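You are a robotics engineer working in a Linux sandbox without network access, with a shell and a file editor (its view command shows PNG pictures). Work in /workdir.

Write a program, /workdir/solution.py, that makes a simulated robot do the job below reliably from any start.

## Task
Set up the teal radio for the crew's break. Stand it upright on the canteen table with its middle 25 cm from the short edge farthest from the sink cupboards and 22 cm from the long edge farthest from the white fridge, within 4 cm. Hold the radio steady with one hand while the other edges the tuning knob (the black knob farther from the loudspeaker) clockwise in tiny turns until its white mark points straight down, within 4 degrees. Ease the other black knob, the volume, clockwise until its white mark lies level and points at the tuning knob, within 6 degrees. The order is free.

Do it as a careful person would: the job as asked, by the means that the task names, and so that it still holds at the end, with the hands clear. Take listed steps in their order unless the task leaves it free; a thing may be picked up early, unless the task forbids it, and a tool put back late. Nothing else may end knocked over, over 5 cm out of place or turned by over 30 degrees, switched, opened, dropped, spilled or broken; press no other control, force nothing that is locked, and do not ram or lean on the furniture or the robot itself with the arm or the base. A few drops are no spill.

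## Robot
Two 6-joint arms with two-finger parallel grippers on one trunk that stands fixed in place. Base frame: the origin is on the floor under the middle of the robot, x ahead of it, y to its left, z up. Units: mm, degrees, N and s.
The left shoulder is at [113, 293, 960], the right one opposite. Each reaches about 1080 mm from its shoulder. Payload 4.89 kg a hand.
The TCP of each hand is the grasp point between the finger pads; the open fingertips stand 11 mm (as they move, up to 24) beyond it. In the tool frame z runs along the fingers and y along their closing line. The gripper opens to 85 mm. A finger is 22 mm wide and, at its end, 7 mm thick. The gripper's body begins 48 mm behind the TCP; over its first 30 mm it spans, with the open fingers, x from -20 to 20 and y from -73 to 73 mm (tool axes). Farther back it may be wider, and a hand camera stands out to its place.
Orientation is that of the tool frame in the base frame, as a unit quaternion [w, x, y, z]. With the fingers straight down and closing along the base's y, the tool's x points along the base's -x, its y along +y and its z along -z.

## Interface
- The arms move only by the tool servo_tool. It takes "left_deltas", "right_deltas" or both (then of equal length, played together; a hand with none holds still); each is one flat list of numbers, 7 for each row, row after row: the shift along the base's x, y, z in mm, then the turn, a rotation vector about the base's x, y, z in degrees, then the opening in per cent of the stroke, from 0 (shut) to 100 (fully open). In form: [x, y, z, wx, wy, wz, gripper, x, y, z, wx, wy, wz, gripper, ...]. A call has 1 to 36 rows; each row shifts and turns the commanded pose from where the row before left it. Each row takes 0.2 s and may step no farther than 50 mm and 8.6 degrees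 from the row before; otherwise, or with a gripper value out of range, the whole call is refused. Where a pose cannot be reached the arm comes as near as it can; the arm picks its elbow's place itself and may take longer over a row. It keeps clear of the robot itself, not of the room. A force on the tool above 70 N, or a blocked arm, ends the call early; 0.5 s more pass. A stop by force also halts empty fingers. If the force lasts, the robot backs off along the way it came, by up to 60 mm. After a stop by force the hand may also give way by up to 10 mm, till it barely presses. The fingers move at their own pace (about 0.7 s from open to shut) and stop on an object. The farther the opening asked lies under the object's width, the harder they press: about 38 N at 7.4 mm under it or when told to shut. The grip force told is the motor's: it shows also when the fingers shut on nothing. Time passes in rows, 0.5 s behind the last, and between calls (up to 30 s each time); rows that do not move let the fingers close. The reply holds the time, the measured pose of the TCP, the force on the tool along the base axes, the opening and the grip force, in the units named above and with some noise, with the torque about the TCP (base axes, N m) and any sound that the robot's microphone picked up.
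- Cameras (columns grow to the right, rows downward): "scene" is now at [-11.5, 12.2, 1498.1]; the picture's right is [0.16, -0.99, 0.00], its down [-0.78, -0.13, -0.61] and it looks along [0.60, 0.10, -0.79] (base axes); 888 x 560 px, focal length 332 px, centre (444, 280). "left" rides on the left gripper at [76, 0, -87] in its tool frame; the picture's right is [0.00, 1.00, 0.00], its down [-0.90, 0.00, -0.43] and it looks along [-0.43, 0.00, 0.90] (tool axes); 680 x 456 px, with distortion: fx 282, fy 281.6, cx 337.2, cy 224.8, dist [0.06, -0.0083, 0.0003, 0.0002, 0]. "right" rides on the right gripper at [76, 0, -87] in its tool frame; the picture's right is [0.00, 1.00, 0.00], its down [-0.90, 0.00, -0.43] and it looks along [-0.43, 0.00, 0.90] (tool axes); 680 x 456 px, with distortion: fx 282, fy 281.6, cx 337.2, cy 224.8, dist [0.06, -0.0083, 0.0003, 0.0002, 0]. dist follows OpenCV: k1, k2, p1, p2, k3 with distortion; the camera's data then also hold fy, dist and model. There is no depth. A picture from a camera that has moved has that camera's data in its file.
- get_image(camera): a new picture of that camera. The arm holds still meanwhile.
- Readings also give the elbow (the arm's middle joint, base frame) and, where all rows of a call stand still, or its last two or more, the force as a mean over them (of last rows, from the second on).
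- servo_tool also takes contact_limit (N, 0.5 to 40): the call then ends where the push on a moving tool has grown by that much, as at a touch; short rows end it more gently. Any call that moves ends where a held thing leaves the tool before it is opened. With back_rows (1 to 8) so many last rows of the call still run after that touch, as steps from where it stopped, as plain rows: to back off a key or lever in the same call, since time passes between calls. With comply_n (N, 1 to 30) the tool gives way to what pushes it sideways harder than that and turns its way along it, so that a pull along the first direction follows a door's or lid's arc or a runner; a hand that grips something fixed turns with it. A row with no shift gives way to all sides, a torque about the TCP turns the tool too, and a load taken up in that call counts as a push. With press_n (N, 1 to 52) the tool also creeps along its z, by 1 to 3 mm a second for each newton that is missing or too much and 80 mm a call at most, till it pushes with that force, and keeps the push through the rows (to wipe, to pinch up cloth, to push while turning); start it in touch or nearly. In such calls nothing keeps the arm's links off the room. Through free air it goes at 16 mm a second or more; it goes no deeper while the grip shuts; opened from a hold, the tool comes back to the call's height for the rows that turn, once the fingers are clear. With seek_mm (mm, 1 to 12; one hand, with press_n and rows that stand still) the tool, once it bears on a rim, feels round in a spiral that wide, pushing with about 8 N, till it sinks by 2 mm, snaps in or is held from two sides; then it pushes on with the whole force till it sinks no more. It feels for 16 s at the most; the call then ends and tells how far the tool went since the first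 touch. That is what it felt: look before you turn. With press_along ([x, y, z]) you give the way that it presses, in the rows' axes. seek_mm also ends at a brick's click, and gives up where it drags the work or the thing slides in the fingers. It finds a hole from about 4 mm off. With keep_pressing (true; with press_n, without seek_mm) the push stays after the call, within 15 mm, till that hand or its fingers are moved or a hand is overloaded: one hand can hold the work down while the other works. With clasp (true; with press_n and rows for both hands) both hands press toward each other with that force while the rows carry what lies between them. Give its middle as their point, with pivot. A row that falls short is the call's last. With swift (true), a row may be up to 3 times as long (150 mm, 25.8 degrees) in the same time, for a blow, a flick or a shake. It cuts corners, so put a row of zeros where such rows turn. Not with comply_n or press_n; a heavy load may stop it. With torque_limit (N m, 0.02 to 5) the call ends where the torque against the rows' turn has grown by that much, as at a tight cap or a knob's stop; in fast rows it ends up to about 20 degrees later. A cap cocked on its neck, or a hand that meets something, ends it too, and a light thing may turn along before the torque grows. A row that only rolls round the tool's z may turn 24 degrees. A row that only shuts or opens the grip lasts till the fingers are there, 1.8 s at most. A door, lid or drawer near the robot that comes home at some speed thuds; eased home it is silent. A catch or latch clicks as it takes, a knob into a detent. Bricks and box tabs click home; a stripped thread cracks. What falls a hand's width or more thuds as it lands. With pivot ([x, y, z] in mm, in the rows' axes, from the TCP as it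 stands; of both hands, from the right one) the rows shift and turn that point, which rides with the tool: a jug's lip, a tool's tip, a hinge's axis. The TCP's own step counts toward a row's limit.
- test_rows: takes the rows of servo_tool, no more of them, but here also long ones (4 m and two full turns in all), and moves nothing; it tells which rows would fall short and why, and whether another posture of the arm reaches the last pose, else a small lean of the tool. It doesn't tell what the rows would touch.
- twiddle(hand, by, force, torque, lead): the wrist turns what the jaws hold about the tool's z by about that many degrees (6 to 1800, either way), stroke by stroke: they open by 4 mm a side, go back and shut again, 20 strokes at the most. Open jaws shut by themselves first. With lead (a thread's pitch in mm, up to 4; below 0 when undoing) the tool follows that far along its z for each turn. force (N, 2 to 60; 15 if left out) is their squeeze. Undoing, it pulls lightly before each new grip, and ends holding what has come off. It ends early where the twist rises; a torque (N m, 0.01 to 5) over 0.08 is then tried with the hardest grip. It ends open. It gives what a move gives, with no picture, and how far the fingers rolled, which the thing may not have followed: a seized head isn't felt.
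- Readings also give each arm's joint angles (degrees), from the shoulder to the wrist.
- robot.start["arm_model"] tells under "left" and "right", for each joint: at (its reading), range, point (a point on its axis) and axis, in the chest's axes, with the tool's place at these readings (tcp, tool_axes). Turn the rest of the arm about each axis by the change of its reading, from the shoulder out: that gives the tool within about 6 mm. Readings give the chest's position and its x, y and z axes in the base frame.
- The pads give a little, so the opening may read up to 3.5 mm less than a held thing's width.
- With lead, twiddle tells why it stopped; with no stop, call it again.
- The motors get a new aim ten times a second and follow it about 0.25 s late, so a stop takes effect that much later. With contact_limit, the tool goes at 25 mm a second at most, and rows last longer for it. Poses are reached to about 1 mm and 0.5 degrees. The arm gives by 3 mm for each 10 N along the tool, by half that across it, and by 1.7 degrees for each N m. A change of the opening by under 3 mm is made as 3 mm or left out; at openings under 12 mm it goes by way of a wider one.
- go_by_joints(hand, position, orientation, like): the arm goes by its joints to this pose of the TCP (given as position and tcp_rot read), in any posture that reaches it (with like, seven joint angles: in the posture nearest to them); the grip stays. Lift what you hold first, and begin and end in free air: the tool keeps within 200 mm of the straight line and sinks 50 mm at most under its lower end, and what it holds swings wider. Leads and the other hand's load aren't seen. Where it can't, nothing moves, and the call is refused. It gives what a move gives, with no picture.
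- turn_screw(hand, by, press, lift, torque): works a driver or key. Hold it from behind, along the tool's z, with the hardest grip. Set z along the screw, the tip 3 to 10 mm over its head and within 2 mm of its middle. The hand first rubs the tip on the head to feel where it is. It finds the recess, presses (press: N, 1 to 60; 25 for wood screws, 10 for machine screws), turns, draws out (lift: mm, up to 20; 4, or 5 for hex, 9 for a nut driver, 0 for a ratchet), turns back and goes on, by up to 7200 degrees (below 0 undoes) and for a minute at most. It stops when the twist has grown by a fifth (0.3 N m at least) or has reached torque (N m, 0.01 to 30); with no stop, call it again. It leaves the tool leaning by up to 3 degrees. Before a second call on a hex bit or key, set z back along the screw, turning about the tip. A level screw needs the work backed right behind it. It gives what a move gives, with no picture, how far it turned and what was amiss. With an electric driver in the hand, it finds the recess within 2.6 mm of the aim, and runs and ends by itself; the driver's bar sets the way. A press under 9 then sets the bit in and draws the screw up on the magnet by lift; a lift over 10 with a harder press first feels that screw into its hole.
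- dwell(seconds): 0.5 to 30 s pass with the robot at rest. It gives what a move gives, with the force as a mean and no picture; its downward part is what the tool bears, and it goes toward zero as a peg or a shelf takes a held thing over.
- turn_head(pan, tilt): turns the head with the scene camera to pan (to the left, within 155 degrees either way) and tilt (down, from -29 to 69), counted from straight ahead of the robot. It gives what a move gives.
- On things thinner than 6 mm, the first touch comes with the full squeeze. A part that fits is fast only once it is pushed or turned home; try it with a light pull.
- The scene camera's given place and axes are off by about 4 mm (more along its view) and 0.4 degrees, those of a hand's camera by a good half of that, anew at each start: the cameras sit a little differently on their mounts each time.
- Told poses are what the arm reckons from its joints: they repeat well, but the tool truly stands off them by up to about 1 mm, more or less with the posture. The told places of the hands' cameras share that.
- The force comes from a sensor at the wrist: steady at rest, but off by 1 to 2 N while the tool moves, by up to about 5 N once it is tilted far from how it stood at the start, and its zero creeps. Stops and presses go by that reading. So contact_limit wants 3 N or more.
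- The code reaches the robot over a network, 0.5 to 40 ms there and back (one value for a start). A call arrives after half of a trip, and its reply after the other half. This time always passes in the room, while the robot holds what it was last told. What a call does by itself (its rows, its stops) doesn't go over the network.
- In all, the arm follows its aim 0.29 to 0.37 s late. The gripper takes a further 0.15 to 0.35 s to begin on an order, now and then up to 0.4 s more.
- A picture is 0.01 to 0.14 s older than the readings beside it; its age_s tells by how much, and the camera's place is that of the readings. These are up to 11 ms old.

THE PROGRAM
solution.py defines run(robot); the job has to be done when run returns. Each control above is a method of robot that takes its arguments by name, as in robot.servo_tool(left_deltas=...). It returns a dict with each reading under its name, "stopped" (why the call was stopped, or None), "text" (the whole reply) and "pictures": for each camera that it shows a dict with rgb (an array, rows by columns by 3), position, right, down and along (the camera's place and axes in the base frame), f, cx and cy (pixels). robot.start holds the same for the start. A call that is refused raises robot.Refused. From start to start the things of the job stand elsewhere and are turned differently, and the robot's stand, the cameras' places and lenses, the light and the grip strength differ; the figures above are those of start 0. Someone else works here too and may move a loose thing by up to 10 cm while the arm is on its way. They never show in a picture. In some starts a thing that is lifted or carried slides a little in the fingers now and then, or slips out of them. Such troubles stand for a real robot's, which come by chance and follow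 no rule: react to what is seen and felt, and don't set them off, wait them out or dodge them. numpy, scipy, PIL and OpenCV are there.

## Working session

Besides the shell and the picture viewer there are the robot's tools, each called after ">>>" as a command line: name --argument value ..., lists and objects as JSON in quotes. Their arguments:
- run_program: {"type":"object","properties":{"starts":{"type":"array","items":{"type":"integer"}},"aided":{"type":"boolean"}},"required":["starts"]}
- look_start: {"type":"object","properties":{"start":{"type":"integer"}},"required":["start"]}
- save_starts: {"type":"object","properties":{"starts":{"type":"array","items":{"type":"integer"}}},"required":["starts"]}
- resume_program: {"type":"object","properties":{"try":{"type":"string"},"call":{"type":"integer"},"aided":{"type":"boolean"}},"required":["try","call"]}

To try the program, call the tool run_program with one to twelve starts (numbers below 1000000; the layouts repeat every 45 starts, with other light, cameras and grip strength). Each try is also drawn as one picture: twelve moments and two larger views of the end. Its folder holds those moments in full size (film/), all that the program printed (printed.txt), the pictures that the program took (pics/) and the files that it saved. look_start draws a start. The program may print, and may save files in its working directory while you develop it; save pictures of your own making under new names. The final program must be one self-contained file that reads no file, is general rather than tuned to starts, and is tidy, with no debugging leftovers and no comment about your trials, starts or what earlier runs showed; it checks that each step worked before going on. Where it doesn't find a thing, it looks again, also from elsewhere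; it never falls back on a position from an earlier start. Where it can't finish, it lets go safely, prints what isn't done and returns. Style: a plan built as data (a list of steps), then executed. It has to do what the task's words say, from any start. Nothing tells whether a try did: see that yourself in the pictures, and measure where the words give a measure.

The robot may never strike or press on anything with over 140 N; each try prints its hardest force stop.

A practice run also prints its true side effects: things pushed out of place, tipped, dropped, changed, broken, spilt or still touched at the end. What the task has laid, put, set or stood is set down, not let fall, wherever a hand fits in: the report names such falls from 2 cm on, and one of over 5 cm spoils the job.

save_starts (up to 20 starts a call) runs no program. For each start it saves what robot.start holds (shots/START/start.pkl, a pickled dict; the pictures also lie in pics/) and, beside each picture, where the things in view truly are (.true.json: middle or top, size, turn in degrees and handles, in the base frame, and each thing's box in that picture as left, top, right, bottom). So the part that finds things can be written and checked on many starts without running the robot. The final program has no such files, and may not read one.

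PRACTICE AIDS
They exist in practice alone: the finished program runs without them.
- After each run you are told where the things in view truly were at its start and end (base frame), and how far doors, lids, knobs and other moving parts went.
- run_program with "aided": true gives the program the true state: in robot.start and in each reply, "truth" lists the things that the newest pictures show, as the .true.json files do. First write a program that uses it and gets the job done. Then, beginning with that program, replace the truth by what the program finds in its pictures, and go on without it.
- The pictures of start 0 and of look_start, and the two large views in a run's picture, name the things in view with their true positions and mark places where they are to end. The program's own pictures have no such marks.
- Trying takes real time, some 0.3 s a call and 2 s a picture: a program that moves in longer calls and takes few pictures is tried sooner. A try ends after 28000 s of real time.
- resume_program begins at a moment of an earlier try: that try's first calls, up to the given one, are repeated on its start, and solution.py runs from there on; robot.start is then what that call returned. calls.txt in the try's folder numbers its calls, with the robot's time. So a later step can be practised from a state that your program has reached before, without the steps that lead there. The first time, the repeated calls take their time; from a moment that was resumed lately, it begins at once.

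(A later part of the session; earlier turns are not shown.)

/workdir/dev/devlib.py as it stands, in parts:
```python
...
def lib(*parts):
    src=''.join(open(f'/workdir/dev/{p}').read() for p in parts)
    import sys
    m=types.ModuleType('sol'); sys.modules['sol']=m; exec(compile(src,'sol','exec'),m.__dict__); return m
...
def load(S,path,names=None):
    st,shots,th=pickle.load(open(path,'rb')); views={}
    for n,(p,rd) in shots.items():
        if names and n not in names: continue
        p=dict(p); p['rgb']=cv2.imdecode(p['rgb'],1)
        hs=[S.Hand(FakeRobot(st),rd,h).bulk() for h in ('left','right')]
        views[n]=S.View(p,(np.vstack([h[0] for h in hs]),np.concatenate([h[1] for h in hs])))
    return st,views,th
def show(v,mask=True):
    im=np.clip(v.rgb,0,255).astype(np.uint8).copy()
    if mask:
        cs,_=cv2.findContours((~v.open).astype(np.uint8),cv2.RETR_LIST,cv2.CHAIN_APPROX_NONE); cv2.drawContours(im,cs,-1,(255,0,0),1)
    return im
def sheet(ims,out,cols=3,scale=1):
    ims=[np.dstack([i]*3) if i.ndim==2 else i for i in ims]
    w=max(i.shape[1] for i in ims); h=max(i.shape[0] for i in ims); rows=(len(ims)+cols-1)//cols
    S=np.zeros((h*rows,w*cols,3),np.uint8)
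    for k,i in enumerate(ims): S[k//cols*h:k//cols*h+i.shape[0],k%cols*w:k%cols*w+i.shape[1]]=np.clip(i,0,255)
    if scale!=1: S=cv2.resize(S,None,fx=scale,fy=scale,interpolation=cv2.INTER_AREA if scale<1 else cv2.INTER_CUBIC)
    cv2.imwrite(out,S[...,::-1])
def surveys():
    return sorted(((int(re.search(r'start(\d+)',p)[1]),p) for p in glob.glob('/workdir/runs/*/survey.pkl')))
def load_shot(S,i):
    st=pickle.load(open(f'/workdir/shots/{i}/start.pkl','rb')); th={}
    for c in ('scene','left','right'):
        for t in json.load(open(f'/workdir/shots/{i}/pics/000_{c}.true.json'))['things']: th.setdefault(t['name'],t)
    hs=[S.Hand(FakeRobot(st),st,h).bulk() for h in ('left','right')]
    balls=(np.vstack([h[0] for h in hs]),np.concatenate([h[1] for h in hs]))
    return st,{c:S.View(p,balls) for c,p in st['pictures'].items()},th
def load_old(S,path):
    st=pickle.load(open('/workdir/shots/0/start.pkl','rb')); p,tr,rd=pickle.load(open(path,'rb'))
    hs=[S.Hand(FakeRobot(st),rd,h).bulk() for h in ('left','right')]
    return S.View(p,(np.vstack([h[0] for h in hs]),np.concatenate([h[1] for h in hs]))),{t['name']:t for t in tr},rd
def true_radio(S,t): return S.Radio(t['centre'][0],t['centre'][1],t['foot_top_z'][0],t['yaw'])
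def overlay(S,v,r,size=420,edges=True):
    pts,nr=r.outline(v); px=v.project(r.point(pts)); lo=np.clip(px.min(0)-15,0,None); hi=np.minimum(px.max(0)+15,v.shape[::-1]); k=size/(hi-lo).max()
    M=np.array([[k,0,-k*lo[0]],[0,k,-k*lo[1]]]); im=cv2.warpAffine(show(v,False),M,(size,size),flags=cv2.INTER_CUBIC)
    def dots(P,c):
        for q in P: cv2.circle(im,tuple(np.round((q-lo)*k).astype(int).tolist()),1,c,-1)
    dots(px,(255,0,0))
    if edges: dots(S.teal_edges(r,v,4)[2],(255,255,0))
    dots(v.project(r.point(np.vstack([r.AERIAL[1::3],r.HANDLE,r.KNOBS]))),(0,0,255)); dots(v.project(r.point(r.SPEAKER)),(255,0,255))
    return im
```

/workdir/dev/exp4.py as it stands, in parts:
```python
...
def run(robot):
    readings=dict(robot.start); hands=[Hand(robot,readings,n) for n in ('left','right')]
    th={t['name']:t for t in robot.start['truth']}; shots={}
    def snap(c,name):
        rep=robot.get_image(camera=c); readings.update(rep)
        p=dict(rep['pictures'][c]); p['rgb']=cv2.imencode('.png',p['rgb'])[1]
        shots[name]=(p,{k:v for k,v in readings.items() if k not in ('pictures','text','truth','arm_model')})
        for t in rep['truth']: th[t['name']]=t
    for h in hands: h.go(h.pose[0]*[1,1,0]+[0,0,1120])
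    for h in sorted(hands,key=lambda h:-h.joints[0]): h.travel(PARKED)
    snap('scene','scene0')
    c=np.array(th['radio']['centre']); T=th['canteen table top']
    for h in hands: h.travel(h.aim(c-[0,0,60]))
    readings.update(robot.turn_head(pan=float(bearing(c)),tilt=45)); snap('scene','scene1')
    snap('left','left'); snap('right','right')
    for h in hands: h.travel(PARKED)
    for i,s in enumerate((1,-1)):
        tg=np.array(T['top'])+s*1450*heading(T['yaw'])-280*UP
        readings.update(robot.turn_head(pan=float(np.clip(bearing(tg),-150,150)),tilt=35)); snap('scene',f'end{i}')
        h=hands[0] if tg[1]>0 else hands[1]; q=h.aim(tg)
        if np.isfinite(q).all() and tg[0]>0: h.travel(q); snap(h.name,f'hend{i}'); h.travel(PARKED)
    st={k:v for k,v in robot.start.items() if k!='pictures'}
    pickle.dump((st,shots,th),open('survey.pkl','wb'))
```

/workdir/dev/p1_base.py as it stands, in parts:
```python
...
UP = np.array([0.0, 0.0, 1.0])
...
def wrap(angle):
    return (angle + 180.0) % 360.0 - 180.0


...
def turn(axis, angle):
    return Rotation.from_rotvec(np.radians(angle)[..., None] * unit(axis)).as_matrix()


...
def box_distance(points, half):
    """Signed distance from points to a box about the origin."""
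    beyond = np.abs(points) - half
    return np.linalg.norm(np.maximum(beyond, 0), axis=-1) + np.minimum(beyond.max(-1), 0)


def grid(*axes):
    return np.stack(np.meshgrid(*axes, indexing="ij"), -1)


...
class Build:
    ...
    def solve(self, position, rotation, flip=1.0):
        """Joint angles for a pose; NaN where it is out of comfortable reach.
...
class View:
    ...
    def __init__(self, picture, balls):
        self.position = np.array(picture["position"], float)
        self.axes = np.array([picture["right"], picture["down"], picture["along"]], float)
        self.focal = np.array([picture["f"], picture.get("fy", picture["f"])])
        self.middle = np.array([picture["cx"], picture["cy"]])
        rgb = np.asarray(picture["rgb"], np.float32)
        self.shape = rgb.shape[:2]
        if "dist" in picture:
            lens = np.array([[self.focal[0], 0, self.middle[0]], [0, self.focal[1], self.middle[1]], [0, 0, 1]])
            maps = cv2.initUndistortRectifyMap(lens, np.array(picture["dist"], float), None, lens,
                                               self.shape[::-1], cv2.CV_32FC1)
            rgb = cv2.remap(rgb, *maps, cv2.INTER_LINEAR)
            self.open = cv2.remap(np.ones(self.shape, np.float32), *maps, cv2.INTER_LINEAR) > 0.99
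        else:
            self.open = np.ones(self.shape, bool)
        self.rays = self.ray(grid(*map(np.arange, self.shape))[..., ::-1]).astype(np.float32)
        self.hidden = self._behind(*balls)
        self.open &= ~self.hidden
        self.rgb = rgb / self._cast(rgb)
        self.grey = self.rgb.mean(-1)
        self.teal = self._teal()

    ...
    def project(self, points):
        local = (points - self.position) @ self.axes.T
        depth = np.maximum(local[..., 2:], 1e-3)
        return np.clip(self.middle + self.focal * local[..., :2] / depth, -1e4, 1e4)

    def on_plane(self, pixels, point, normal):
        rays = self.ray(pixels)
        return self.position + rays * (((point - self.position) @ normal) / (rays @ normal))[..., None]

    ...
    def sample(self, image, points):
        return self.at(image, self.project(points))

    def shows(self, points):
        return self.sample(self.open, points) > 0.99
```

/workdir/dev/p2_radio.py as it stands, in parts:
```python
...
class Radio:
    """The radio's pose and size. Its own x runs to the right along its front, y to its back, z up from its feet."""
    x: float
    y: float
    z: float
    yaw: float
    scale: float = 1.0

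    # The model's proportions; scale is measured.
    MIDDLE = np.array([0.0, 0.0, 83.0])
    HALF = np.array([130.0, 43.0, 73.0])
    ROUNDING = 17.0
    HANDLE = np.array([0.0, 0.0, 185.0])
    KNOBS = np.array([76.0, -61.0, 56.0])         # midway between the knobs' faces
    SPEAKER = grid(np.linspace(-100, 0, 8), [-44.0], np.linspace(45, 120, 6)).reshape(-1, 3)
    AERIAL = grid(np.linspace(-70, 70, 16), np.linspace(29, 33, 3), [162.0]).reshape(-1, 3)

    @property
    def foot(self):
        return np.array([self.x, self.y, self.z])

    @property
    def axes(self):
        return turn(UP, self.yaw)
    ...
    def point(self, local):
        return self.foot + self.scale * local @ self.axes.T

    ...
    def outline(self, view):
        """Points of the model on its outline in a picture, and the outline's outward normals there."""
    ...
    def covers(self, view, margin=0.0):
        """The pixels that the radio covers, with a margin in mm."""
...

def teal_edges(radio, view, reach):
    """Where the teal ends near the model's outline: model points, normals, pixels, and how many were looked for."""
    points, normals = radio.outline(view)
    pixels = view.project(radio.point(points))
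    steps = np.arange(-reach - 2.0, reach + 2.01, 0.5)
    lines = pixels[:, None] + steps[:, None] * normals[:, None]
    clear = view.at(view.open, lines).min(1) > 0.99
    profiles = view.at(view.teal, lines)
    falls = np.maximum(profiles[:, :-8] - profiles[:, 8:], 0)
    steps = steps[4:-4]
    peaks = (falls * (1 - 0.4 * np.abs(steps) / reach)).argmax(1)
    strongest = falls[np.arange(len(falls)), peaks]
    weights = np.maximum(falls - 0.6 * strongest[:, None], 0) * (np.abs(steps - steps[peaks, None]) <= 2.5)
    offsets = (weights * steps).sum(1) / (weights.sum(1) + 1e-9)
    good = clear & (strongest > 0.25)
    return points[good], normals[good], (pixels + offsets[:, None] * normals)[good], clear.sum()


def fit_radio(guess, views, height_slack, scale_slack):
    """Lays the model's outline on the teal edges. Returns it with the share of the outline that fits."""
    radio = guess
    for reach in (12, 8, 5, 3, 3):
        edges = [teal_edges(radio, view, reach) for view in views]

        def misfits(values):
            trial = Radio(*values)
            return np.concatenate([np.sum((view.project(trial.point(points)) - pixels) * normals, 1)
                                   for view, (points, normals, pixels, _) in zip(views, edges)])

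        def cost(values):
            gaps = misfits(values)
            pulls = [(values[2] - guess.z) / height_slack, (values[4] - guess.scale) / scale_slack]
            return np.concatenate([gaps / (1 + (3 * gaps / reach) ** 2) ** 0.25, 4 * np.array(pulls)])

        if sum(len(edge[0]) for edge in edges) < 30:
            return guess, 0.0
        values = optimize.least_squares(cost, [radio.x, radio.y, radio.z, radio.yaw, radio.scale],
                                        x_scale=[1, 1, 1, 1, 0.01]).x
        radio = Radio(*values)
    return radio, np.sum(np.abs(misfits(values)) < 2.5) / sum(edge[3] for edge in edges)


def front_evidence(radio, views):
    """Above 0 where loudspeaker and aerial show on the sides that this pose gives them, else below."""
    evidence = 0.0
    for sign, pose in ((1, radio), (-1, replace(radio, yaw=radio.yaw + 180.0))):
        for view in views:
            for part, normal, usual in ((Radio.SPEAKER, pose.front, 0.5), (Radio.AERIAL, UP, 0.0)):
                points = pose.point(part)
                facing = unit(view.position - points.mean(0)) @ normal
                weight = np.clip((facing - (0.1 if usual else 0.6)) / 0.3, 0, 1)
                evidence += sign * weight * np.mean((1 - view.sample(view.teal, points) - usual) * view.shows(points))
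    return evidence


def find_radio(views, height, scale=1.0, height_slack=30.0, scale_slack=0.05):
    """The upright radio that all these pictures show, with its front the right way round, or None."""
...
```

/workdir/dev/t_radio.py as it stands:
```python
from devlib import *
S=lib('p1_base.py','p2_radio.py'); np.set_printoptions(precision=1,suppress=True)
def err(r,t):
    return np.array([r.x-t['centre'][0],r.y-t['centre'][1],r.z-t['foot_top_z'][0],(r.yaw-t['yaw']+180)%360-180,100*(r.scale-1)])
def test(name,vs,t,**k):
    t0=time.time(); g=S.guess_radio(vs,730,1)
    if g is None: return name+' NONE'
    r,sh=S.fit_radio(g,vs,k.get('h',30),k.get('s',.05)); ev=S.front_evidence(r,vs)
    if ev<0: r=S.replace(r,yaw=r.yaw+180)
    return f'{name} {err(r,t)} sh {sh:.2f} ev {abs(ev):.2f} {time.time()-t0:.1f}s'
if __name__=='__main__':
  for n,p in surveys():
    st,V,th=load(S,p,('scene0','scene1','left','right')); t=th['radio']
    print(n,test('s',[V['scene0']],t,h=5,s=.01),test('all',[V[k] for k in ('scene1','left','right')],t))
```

View /tmp/a.png

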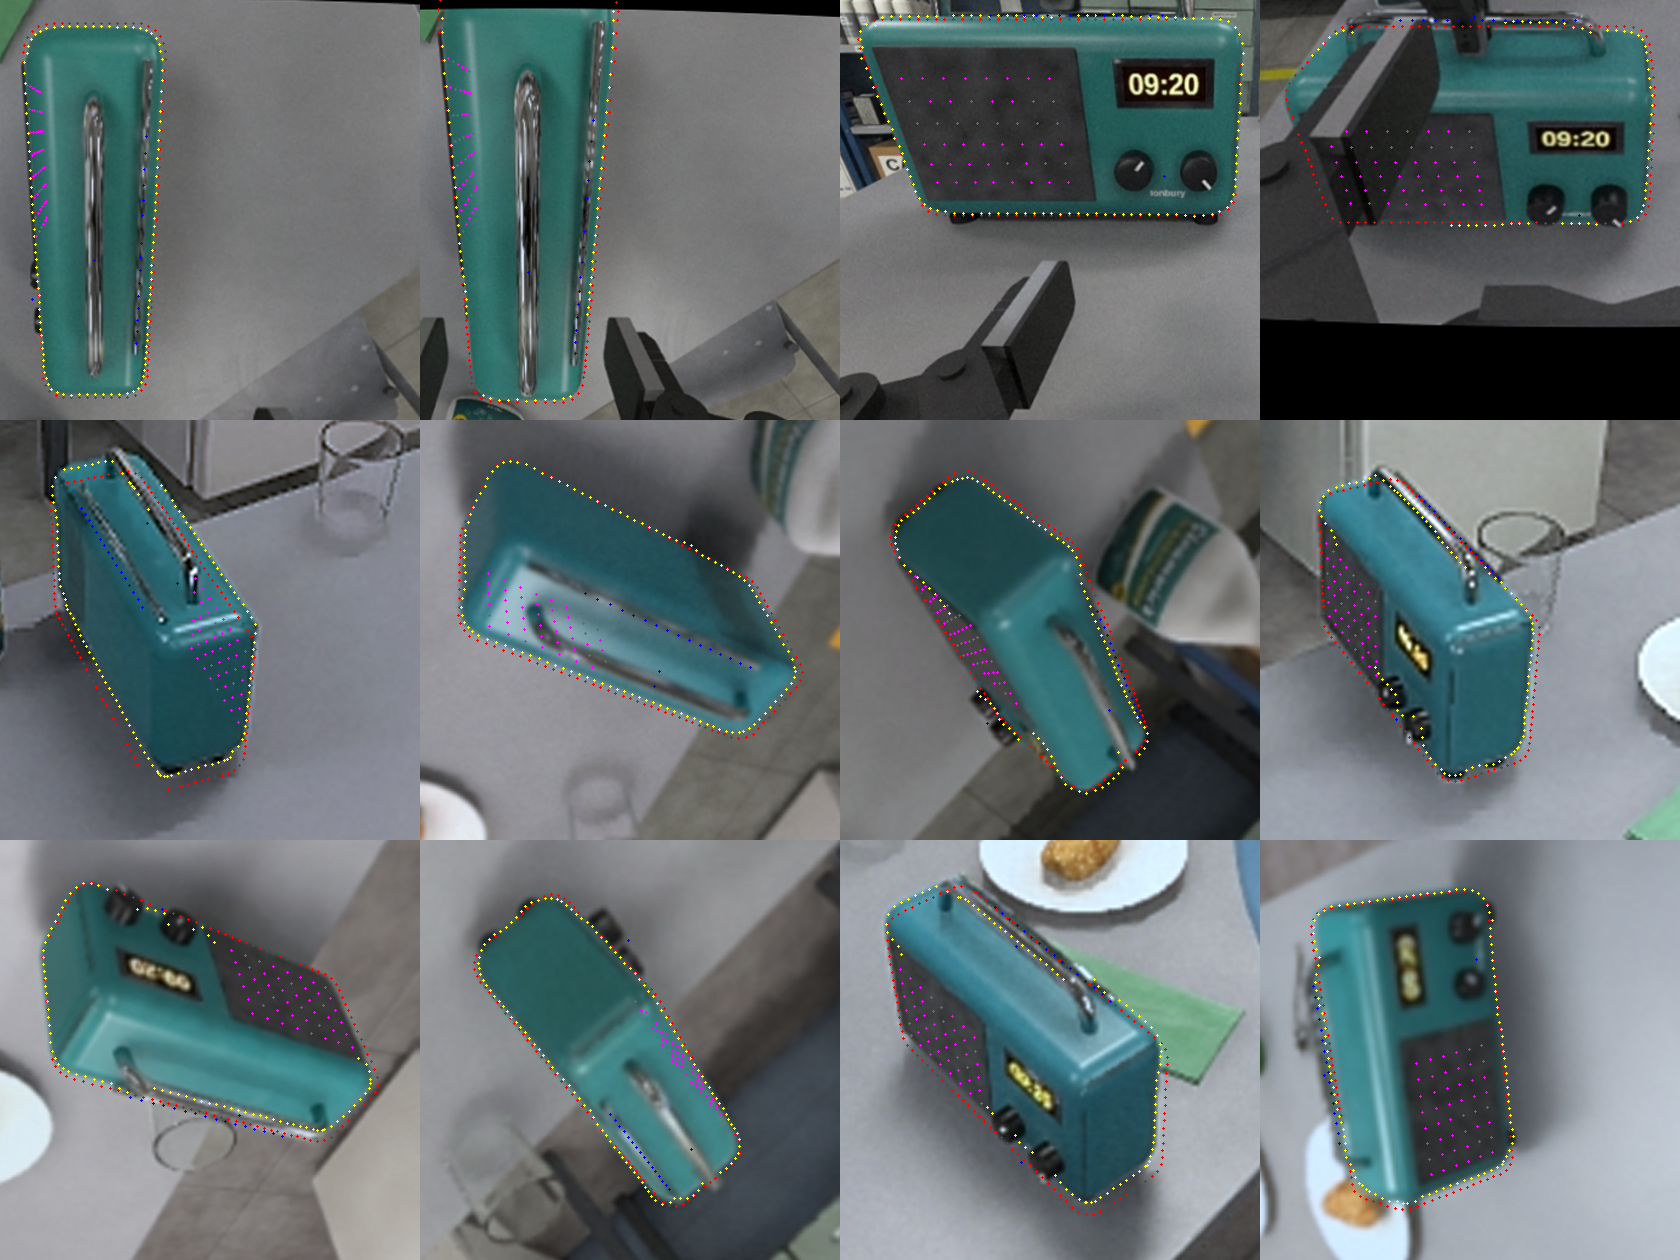

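```bash
cd /workdir/dev && python3 - <<'E'
from devlib import *
from scipy import optimize
S=lib('p1_base.py','p2_radio.py'); data=[]
for n in ('above180','above70','k1','k0','k2'):
    v,th,_=load_old(S,f'/workdir/runs/005_start0/{n}.pkl'); data.append((v,true_radio(S,th['radio'])))
for n,p in surveys():
    st,V,th=load(S,p,('left','right')); data+=[(v,true_radio(S,th['radio'])) for v in V.values()]
for i in range(0,52):
    st,V,th=load_shot(S,i)
    for k in ('left','right'):
        r=true_radio(S,th['radio'])
        if len(S.teal_edges(r,V[k],6)[0])>60:
            V[k].rays=V[k].rgb=V[k].grey=None; data.append((V[k],r))
print(len(data))
def setp(p): S.Radio.HALF=np.array([p[0],p[1],(p[2]-p[3])/2]); S.Radio.MIDDLE=np.array([0,0,(p[2]+p[3])/2]); S.Radio.ROUNDING=p[4]
p=np.array([130,43,156,10,17,0.])
for it in range(3):
    setp(p); E=[S.teal_edges(r,v,6) for v,r in data]
    def res(p):
        setp(p); out=[]
        for (v,r),(pts,nr,px,_) in zip(data,E):
            o=v.project(r.point(r.outline(v)[0])); d=(o@nr.T).max(0)-(px*nr).sum(1)-p[5]
            w=np.ones(len(d))
            for k in range(3):
                sh=np.linalg.solve(nr.T@(nr*w[:,None])+0.5*np.eye(2),nr.T@(w*d)); e=d-nr@sh; w=1/(1+(e/0.7)**2)
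            out.append(e)
        return np.concatenate(out)
    o=optimize.least_squares(res,p+1e-3,loss='cauchy',f_scale=0.5,diff_step=None,jac=lambda p:np.stack([(res(p+0.3*e)-res(p-0.3*e))/0.6 for e in np.eye(6)],1),max_nfev=6); p=o.x; print(p.round(1),np.median(abs(o.fun)))
E
```

```text
50
[130.6  43.4 153.8   2.4  22.3   0.7] 0.43645197768160915
[131.2  44.  153.5   1.2  23.1   0.8] 0.4148208725382262
[131.2  44.  153.4   1.1  23.2   0.8] 0.42138149390946866
```

```bash
cd /workdir/dev && python3 - <<'E'
from devlib import *
S=lib('p1_base.py','p2_radio.py'); ims=[]
def rect(v,r,axis,val,a,b,k=3):
    A,B=np.meshgrid(np.arange(a[0],a[1],1/k),np.arange(b[1],b[0],-1/k))
    P=np.stack([A,0*A+val,B],-1) if axis=='y' else np.stack([A,B,0*A+val],-1)
    im=np.clip(v.sample(v.rgb,r.point(P))*1.3,0,255).astype(np.uint8).copy()
    for x in range(a[0],a[1],10):
        for y in range(b[0],b[1]+1,10):
            cv2.circle(im,(int((x-a[0])*k),int((b[1]-y)*k)),2 if x%50==0 and y%50==0 else 1,(255,0,0) if x%50==0 or y%50==0 else (255,255,0),-1)
    return im
v,th,_=load_old(S,'/workdir/runs/005_start0/k1.pkl'); r=true_radio(S,th['radio'])
ims+=[rect(v,r,'y',-43,(-140,140),(-10,200)),rect(v,r,'y',0,(-140,140),(-10,200))]
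v,th,_=load_old(S,'/workdir/runs/005_start0/above180.pkl'); r=true_radio(S,th['radio'])
ims+=[rect(v,r,'z',145,(-140,140),(-70,70)),rect(v,r,'z',185,(-140,140),(-70,70))]
sheet(ims,'/tmp/a.png',2)
E
```

```text
(no output)
```

View /tmp/a.png

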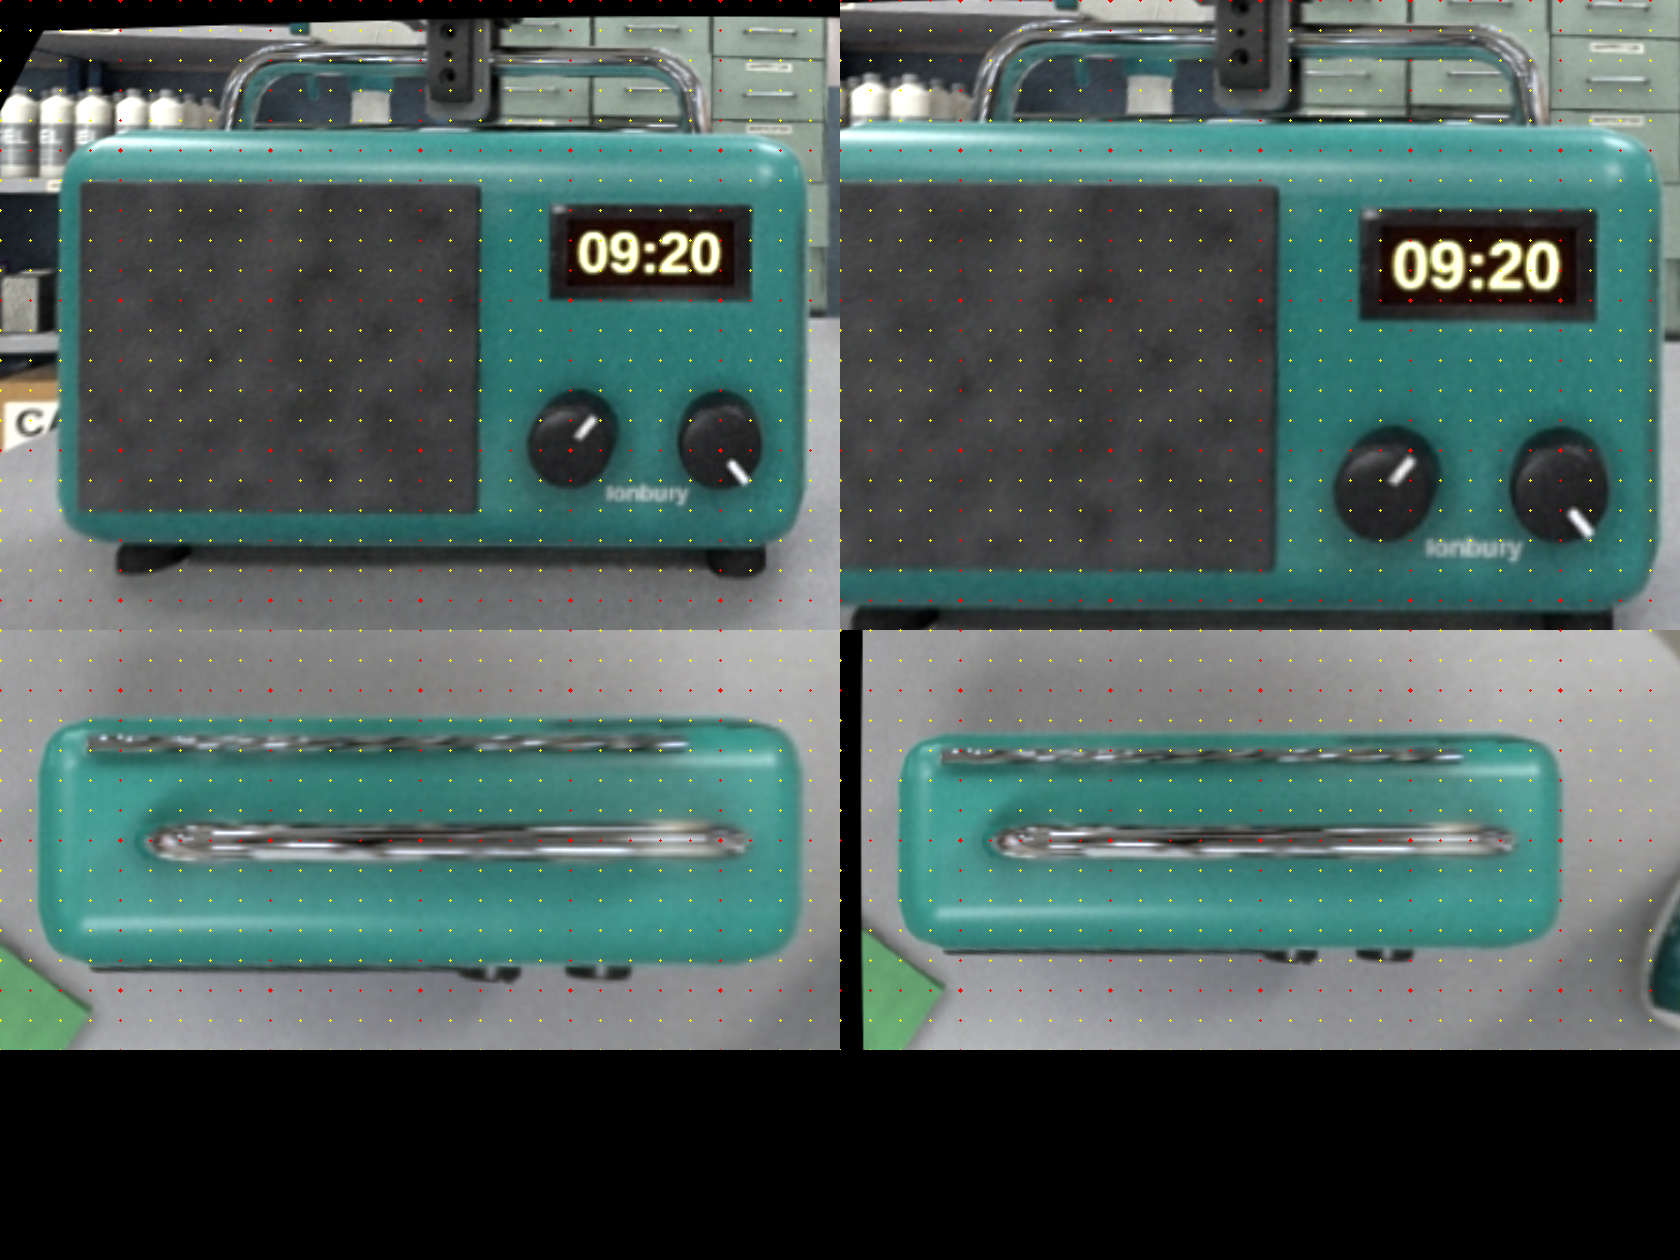

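```bash
cd /workdir/dev && python3 - <<'E'
s=open('p2_radio.py').read()
s=s.replace("MIDDLE = np.array([0.0, 0.0, 83.0])","MIDDLE = np.array([0.0, 0.0, 83.0])").replace("ROUNDING = 17.0","ROUNDING = 20.0").replace("HANDLE = np.array([0.0, 0.0, 185.0])","HANDLE = np.array([0.0, 0.0, 186.0])")
s=s.replace("np.linspace(29, 33, 3), [162.0]","np.linspace(28, 32, 3), [160.0]")
a=s.index("def fit_radio"); b=s.index("def front_evidence")
s=s[:a]+'''def fit_radio(guess, views, height_slack, scale_slack):
    """Lays the model's outline on the teal edges. Returns it with the share of the outline that fits.

    Each picture may shift a little, as its camera doesn't sit exactly where it is told.
    """
    prior = np.concatenate([[guess.x, guess.y, guess.z, guess.yaw, guess.scale], np.zeros(2 * len(views))])
    slack = np.concatenate([[1e3, 1e3, height_slack, 1e3, scale_slack], np.repeat([view.slack for view in views], 2)])
    values = prior
    for reach in (12, 8, 5, 3, 3):
        shifts = values[5:].reshape(-1, 2)
        edges = [teal_edges(Radio(*values[:5]), view, shift, reach) for view, shift in zip(views, shifts)]
        if sum(len(edge[0]) for edge in edges) < 30:
            return guess, 0.0

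        def misfits(trial):
            radio = Radio(*trial[:5])
            return np.concatenate([np.sum((view.project(radio.point(points)) + shift - pixels) * normals, 1)
                                   for view, shift, (points, normals, pixels, _)
                                   in zip(views, trial[5:].reshape(-1, 2), edges)])

        def cost(trial):
            gaps = misfits(trial)
            return np.concatenate([gaps / (1 + (4 * gaps / reach) ** 2) ** 0.35, 3 * (trial - prior) / slack])

        values = optimize.least_squares(cost, values, x_scale=np.minimum(slack, 1)).x
    return Radio(*values[:5]), np.sum(np.abs(misfits(values)) < 2) / sum(edge[3] for edge in edges)


'''+s[b:]
s=s.replace("def teal_edges(radio, view, reach):","def teal_edges(radio, view, shift, reach):").replace("    pixels = view.project(radio.point(points))\n    steps","    pixels = view.project(radio.point(points)) + shift\n    steps")
s=s.replace("offsets = (weights * steps).sum(1) / (weights.sum(1) + 1e-9)","offsets = (weights * steps).sum(1) / (weights.sum(1) + 1e-9) + 0.4      # the colour fades just inside the rim")
open('p2_radio.py','w').write(s)
s=open('p1_base.py').read()
s=s.replace("""        self.shape = rgb.shape[:2]
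""","""        self.shape = rgb.shape[:2]
        self.slack = 1.2 if "dist" in picture else 3.0      # pixels by which the camera's data may be off
""")
open('p1_base.py','w').write(s)
s=open('devlib.py').read().replace("S.teal_edges(r,v,4)","S.teal_edges(r,v,0,4)"); open('devlib.py','w').write(s)
E
python3 t_radio.py; python3 - <<'E'
from t_radio import *
for n in ('above180','above70','k1','k0','k2'):
    v,th,_=load_old(S,f'/workdir/runs/005_start0/{n}.pkl'); print(test(n,[v],th['radio'],h=5,s=.01))
for i in range(52):
    st,V,th=load_shot(S,i); o=test('s',[V['scene']],th['radio'],h=5,s=.01)
    if 'NONE' in o or float(o.split('sh ')[1][:4])<0.75 or np.abs(np.array(o[o.index('[')+1:o.index(']')].split(),float)[:2]).max()>25: print(i,o)
E
```

```text
15 s [-0.6  3.2  3.4 -0.4  0.1] sh 0.98 ev 0.11 0.0s all [ 0.3 -1.9 -4.1 -0.3  0.6] sh 0.89 ev 1.21 0.2s
42 s [ 6.5 -2.4  1.4 -0.7 -0.2] sh 0.99 ev 0.16 0.0s all [ 4.9 -0.8 -2.2 -0.7 -0. ] sh 0.85 ev 0.59 0.1s
46 s [11.1  0.1 -9.  -0.6 -0. ] sh 0.72 ev 0.09 0.1s all [ 2.7  0.7 -7.1  0.2  0.1] sh 0.81 ev 1.37 0.2s
51 s [ 9.6  2.4  2.6  0.  -0.1] sh 0.98 ev 0.50 0.0s all [ 0.8 -2.7  0.5 -0.4 -0.8] sh 0.99 ev 1.37 0.1s
53 s [11.7  1.6  6.6 -0.4  0.8] sh 0.98 ev 0.22 0.0s all [ 1.7 -0.2 -1.8 -0.3  0.1] sh 0.91 ev 0.43 0.1s
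58 s [ 3.7 -1.3 -7.8 -0.6  0.7] sh 0.93 ev 0.50 0.1s all [-2.4 -3.2  2.2 -0.2 -0.3] sh 0.84 ev 1.64 0.2s
62 s [  6.5   3.5  -1.4 179.1   0.5] sh 0.98 ev 0.00 0.0s all [-0.6 -0.4  4.2 -0.  -0.1] sh 0.89 ev 0.78 0.2s
66 s [  -5.4    4.6    6.4 -179.5   -0.2] sh 0.78 ev 0.03 0.0s all [ 2.6 -0.  -5.   0.   0.2] sh 0.78 ev 0.68 0.2s
68 s [ 9.2 -1.8 -8.3  0.6  0.2] sh 0.93 ev 0.01 0.0s all [-0.  -1.4 -2.1 -0.1 -0. ] sh 0.89 ev 1.15 0.1s
75 s [-2.9  2.9 -2.8  0.8  0.4] sh 0.80 ev 0.50 0.0s all [-3.1 -2.3  2.  -0.  -0.3] sh 0.74 ev 1.66 0.2s
78 s [11.5  8.4 -6.8  2.8  0.1] sh 0.67 ev 0.43 0.1s all [-3.3 -0.3 -0.8  0.8 -0.4] sh 0.70 ev 1.01 0.2s
82 s [ 6.   4.7  7.8 -0.3 -0.1] sh 0.98 ev 0.50 0.1s all [ 1.9  1.9  0.8 -0.2 -0.3] sh 0.90 ev 1.03 0.2s
83 s [ 16.7 -13.   -5.4  -1.2   0.2] sh 0.54 ev 0.56 0.1s all [-0.   0.7  1.   0.4 -0.6] sh 0.73 ev 1.56 0.2s
86 s [-1.9 -1.3 -0.1 -0.3  0.6] sh 1.00 ev 0.54 0.0s all [ 1.9  3.8 -7.6 -0.7  1.5] sh 1.00 ev 1.66 0.1s
above180 [ 0.4  0.7 -1.   0.   0. ] sh 1.00 ev 0.59 0.0s
above70 [ 0.1  1.5 -1.2  0.  -0. ] sh 1.00 ev 0.59 0.1s
k1 [ 116.1  -20.2    2.2 -110.9    0.2] sh 0.47 ev 0.20 0.1s
k0 [ 62.    9.1  -1.  107.    0. ] sh 0.00 ev 0.00 0.0s
k2 [134.1 -19.9   0.5  79.7   0.1] sh 0.57 ev 0.00 0.1s
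5 s [-5.7  3.8  0.4  0.8  0.1] sh 0.70 ev 0.50 0.0s
12 s [ 3.1 -0.1 -3.3  0.7  0.2] sh 0.74 ev 0.34 0.0s
33 s [ 16.4 -22.2  -7.1 166.2  -0. ] sh 0.47 ev 0.07 0.1s
38 s [-17.5 -18.3  -5.9  -9.3   0. ] sh 0.34 ev 0.02 0.1s
41 s [ 61.4 -49.8  -2.   92.    0. ] sh 0.00 ev 0.02 0.0s
46 s [11.6 -0.1 -9.2 -0.6 -0. ] sh 0.72 ev 0.08 0.1s
50 s [5.4 3.4 1.5 0.2 0.5] sh 0.70 ev 0.50 0.1s
```

```bash
cd /workdir/dev && cat > p3_table.py <<'E'


# ---------------------------------------------------------------- the table and the room

@dataclass(frozen=True)
class Table:
    """The table top. Its own x runs along its length and y across, from the middle of the top."""
    x: float
    y: float
    yaw: float
    length: float
    width: float
    z: float

    @property
    def half(self):
        return np.array([self.length, self.width]) / 2

    def point(self, local):
        return np.array([self.x, self.y, self.z]) + local @ turn(UP, self.yaw).T

    def local(self, points):
        return (points - [self.x, self.y, self.z]) @ turn(UP, self.yaw)

    def inside(self, points):
        """How far points lie within the top's rim, seen from above."""
        return -box_distance(self.local(points)[..., :2], self.half)


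def shading(view):
    return np.log(view.rgb + 20.0)


def guess_table(views, radio, length=1100.0, width=650.0, cell=6.0):
    """The rectangle of about a canteen table's size, round the radio, whose sides lie best on edges."""
    reach = np.arange(-length - 60, length + 60, cell)
    plane = grid(reach, reach, [0.0])[:, :, 0].astype(np.float32)
    layers = [np.dstack([shading(view), view.open & ~radio.covers(view, 5.0)]) for view in views]
    best_score, best = 0.0, None
    for yaw in np.arange(0.0, 90.0, 1.5):
        edges = np.zeros((2,) + plane.shape[:2], np.float32)
        for view, layer in zip(views, layers):
            seen = view.sample(layer, radio.foot + plane @ turn(UP, yaw).T)
            shown = cv2.erode((seen[..., 3] > 0.99).astype(np.uint8), np.ones((7, 7), np.uint8))
            for axis, (along, across) in enumerate((((11, 1), (1, 3)), ((1, 11), (3, 1)))):
                smooth = cv2.blur(seen[..., :3], along)
                slope = np.abs(cv2.Sobel(smooth, cv2.CV_32F, axis, 1 - axis, ksize=1))
                slope = np.maximum(np.maximum(slope[..., 0], slope[..., 1]), slope[..., 2])
                strength = cv2.dilate(np.minimum(slope / 0.14, 1) ** 2, np.ones(across[::-1], np.uint8))
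                edges[axis] += np.where(shown, strength - 0.3, 0)
        for extra, size in ((0.0, (length, width)), (90.0, (width, length))):
            rows, columns = (int(side / cell / 2) for side in size)
            ends = cv2.dilate(cv2.boxFilter(edges[0], -1, (2 * columns, 1), normalize=False), np.ones((5, 1), np.uint8))
            sides = cv2.dilate(cv2.boxFilter(edges[1], -1, (1, 2 * rows), normalize=False), np.ones((1, 5), np.uint8))
            score = np.roll(ends, rows, 0) + np.roll(ends, -rows, 0) + np.roll(sides, columns, 1) + np.roll(sides, -columns, 1)
            score[(np.abs(plane[..., :2]) > np.array(size) / 2).any(-1)] = 0
            if score.max() > best_score:
                best_score = score.max()
                middle = radio.foot + turn(UP, yaw) @ plane[np.unravel_index(score.argmax(), score.shape)]
                best = Table(middle[0], middle[1], yaw + extra, length, width, radio.z)
    return best


def rim_points(table, view, radio, reach):
    """Where the top's even shade first ends, going outward: rows of (axis, sign, column, row)."""
    layer = np.dstack([shading(view), view.open & ~radio.covers(view, 5.0)])
    steps = np.arange(-reach, reach + 0.1, 1.0)
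    found = []
    for axis, sign in itertools.product((0, 1), (-1, 1)):
        for stop in np.arange(-table.half[1 - axis] + 50, table.half[1 - axis] - 40, 60.0):
            patch = grid(sign * (table.half[axis] + steps), stop + np.arange(-28.0, 29.0, 4.0), [0.0])[:, :, 0]
            points = table.point(patch[..., [axis, 1 - axis, 2]])
            seen = view.sample(layer, points)
            if seen[..., 3].min() < 0.99:
                continue
            slope = np.linalg.norm(ndimage.gaussian_filter1d(seen[..., :3].mean(1), 1.5, axis=0, order=1), axis=1)
            peaks = np.flatnonzero((slope[1:-1] >= slope[:-2]) & (slope[1:-1] > slope[2:])
                                   & (slope[1:-1] > max(0.008, 0.35 * slope.max())))
            if len(peaks):
                found.append([axis, sign, *view.project(points[peaks[0] + 1].mean(0))])
    return np.array(found).reshape(-1, 4)


def find_table(views, radio):
    """The top that the radio stands on, or None unless each of its four sides shows."""
    guess = table = guess_table(views, radio)
    if guess is None:
        return None
    for reach in (40.0, 25.0, 20.0):
        rims = [rim_points(table, view, radio, reach) for view in views]
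        axes, signs = np.vstack(rims)[:, :2].astype(int).T
        points = np.vstack([view.on_plane(rim[:, 2:], radio.foot, UP) for view, rim in zip(views, rims)])

        def misfits(values):
            trial = Table(*values, radio.z)
            return signs * trial.local(points)[np.arange(len(points)), axes] - trial.half[axes]

        def cost(values):
            return np.append(misfits(values), (values[3:] - [guess.length, guess.width]) / 20.0)

        values = optimize.least_squares(cost, [table.x, table.y, table.yaw, table.length, table.width],
                                        loss="soft_l1", f_scale=4.0).x
        table = Table(*values, radio.z)
    support = np.bincount((2 * axes + (signs > 0))[np.abs(misfits(values)) < 12], minlength=4)
    return table if support.min() >= 4 and support.sum() >= 40 else None
E
cat > t_table.py <<'E'
from devlib import *
S=lib('p1_base.py','p2_radio.py','p3_table.py'); np.set_printoptions(precision=1,suppress=True)
def true_table(th):
    T=th['canteen table top']; return S.Table(T['top'][0],T['top'][1],T['yaw'],1100,650,T['top'][2])
def terr(t,T):
    if t is None: return 'NONE'
    if abs(S.wrap(t.yaw-T.yaw))>90: t=S.replace(t,yaw=t.yaw+180)
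    g=t.point(np.r_[np.array([250,220])-t.half,0]); 
    return f'goal {T.local(g)[:2]+T.half-[250,220]} yaw {S.wrap(t.yaw-T.yaw):.1f} size {t.length:.0f} {t.width:.0f} z {t.z-T.z:.1f}'
if __name__=='__main__':
  for n,p in surveys():
    st,V,th=load(S,p,('scene1','left','right')); vs=list(V.values()); r=S.find_radio(vs,730); t0=time.time()
    print(n,terr(S.find_table(vs,r),true_table(th)),f'{time.time()-t0:.1f}s')
E
python3 t_table.py
```

```text
15 NONE 2.8s
42 goal [ 3.2 -8.9] yaw -0.2 size 1104 654 z -2.2 2.7s
46 goal [3.2 4.4] yaw 0.0 size 1123 653 z -7.1 2.8s
51 goal [0.9 5.6] yaw 0.0 size 1099 645 z 0.5 2.6s
53 goal [6.9 4.9] yaw 0.3 size 1131 638 z -1.8 2.4s
58 goal [ 1.2 -0.8] yaw -0.4 size 1089 644 z 2.2 2.5s
62 goal [1.2 3.9] yaw -0.1 size 1090 642 z 4.2 2.6s
66 goal [ 4.4 -2.4] yaw -0.3 size 1100 652 z -5.0 2.6s
68 goal [ 0.8 -1.1] yaw 0.5 size 1090 646 z -2.1 2.5s
75 goal [ 43.8 614. ] yaw 88.7 size 1028 578 z 2.0 2.7s
78 goal [2.2 2.9] yaw -0.0 size 1097 643 z -0.8 2.6s
82 goal [2.4 7.2] yaw -0.2 size 1099 647 z 0.8 2.6s
83 goal [3.2 1.9] yaw -0.1 size 1101 649 z 1.0 2.6s
86 goal [0.2 1.4] yaw 0.2 size 1115 652 z -7.6 2.6s
```

```bash
cd /workdir/dev && cat >> devlib.py <<'E'
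def draw_table(S,v,im,t,col):
    P=np.concatenate([np.linspace(a,b,40) for a,b in (([-1,-1,0],[1,-1,0]),([1,-1,0],[1,1,0]),([1,1,0],[-1,1,0]),([-1,1,0],[-1,-1,0]))])*np.r_[t.half,0]
    for q in v.project(t.point(P)): cv2.circle(im,tuple(np.round(q).astype(int).tolist()),1,col,-1)
    return im
E
python3 - <<'E'
from t_table import *
ims=[]
for n,p in surveys():
  if n in (15,75):
    st,V,th=load(S,p,('scene1','left','right')); vs=list(V.values()); r=S.find_radio(vs,730); g=S.guess_table(vs,r); print(terr(g,true_table(th)))
    for v in vs:
        im=draw_table(S,v,show(v,False),g,(255,0,0))
        for q in S.rim_points(g,v,r,25): cv2.circle(im,tuple(np.round(q[2:]).astype(int).tolist()),2,(255,255,0),-1)
        ims.append(im)
sheet(ims,'/tmp/a.png',3,0.66)
E
```

```text
goal [ 11.2 -10.8] yaw 0.5 size 1100 650 z -4.1
goal [ 69.7 570. ] yaw 88.0 size 1100 650 z 2.0
```

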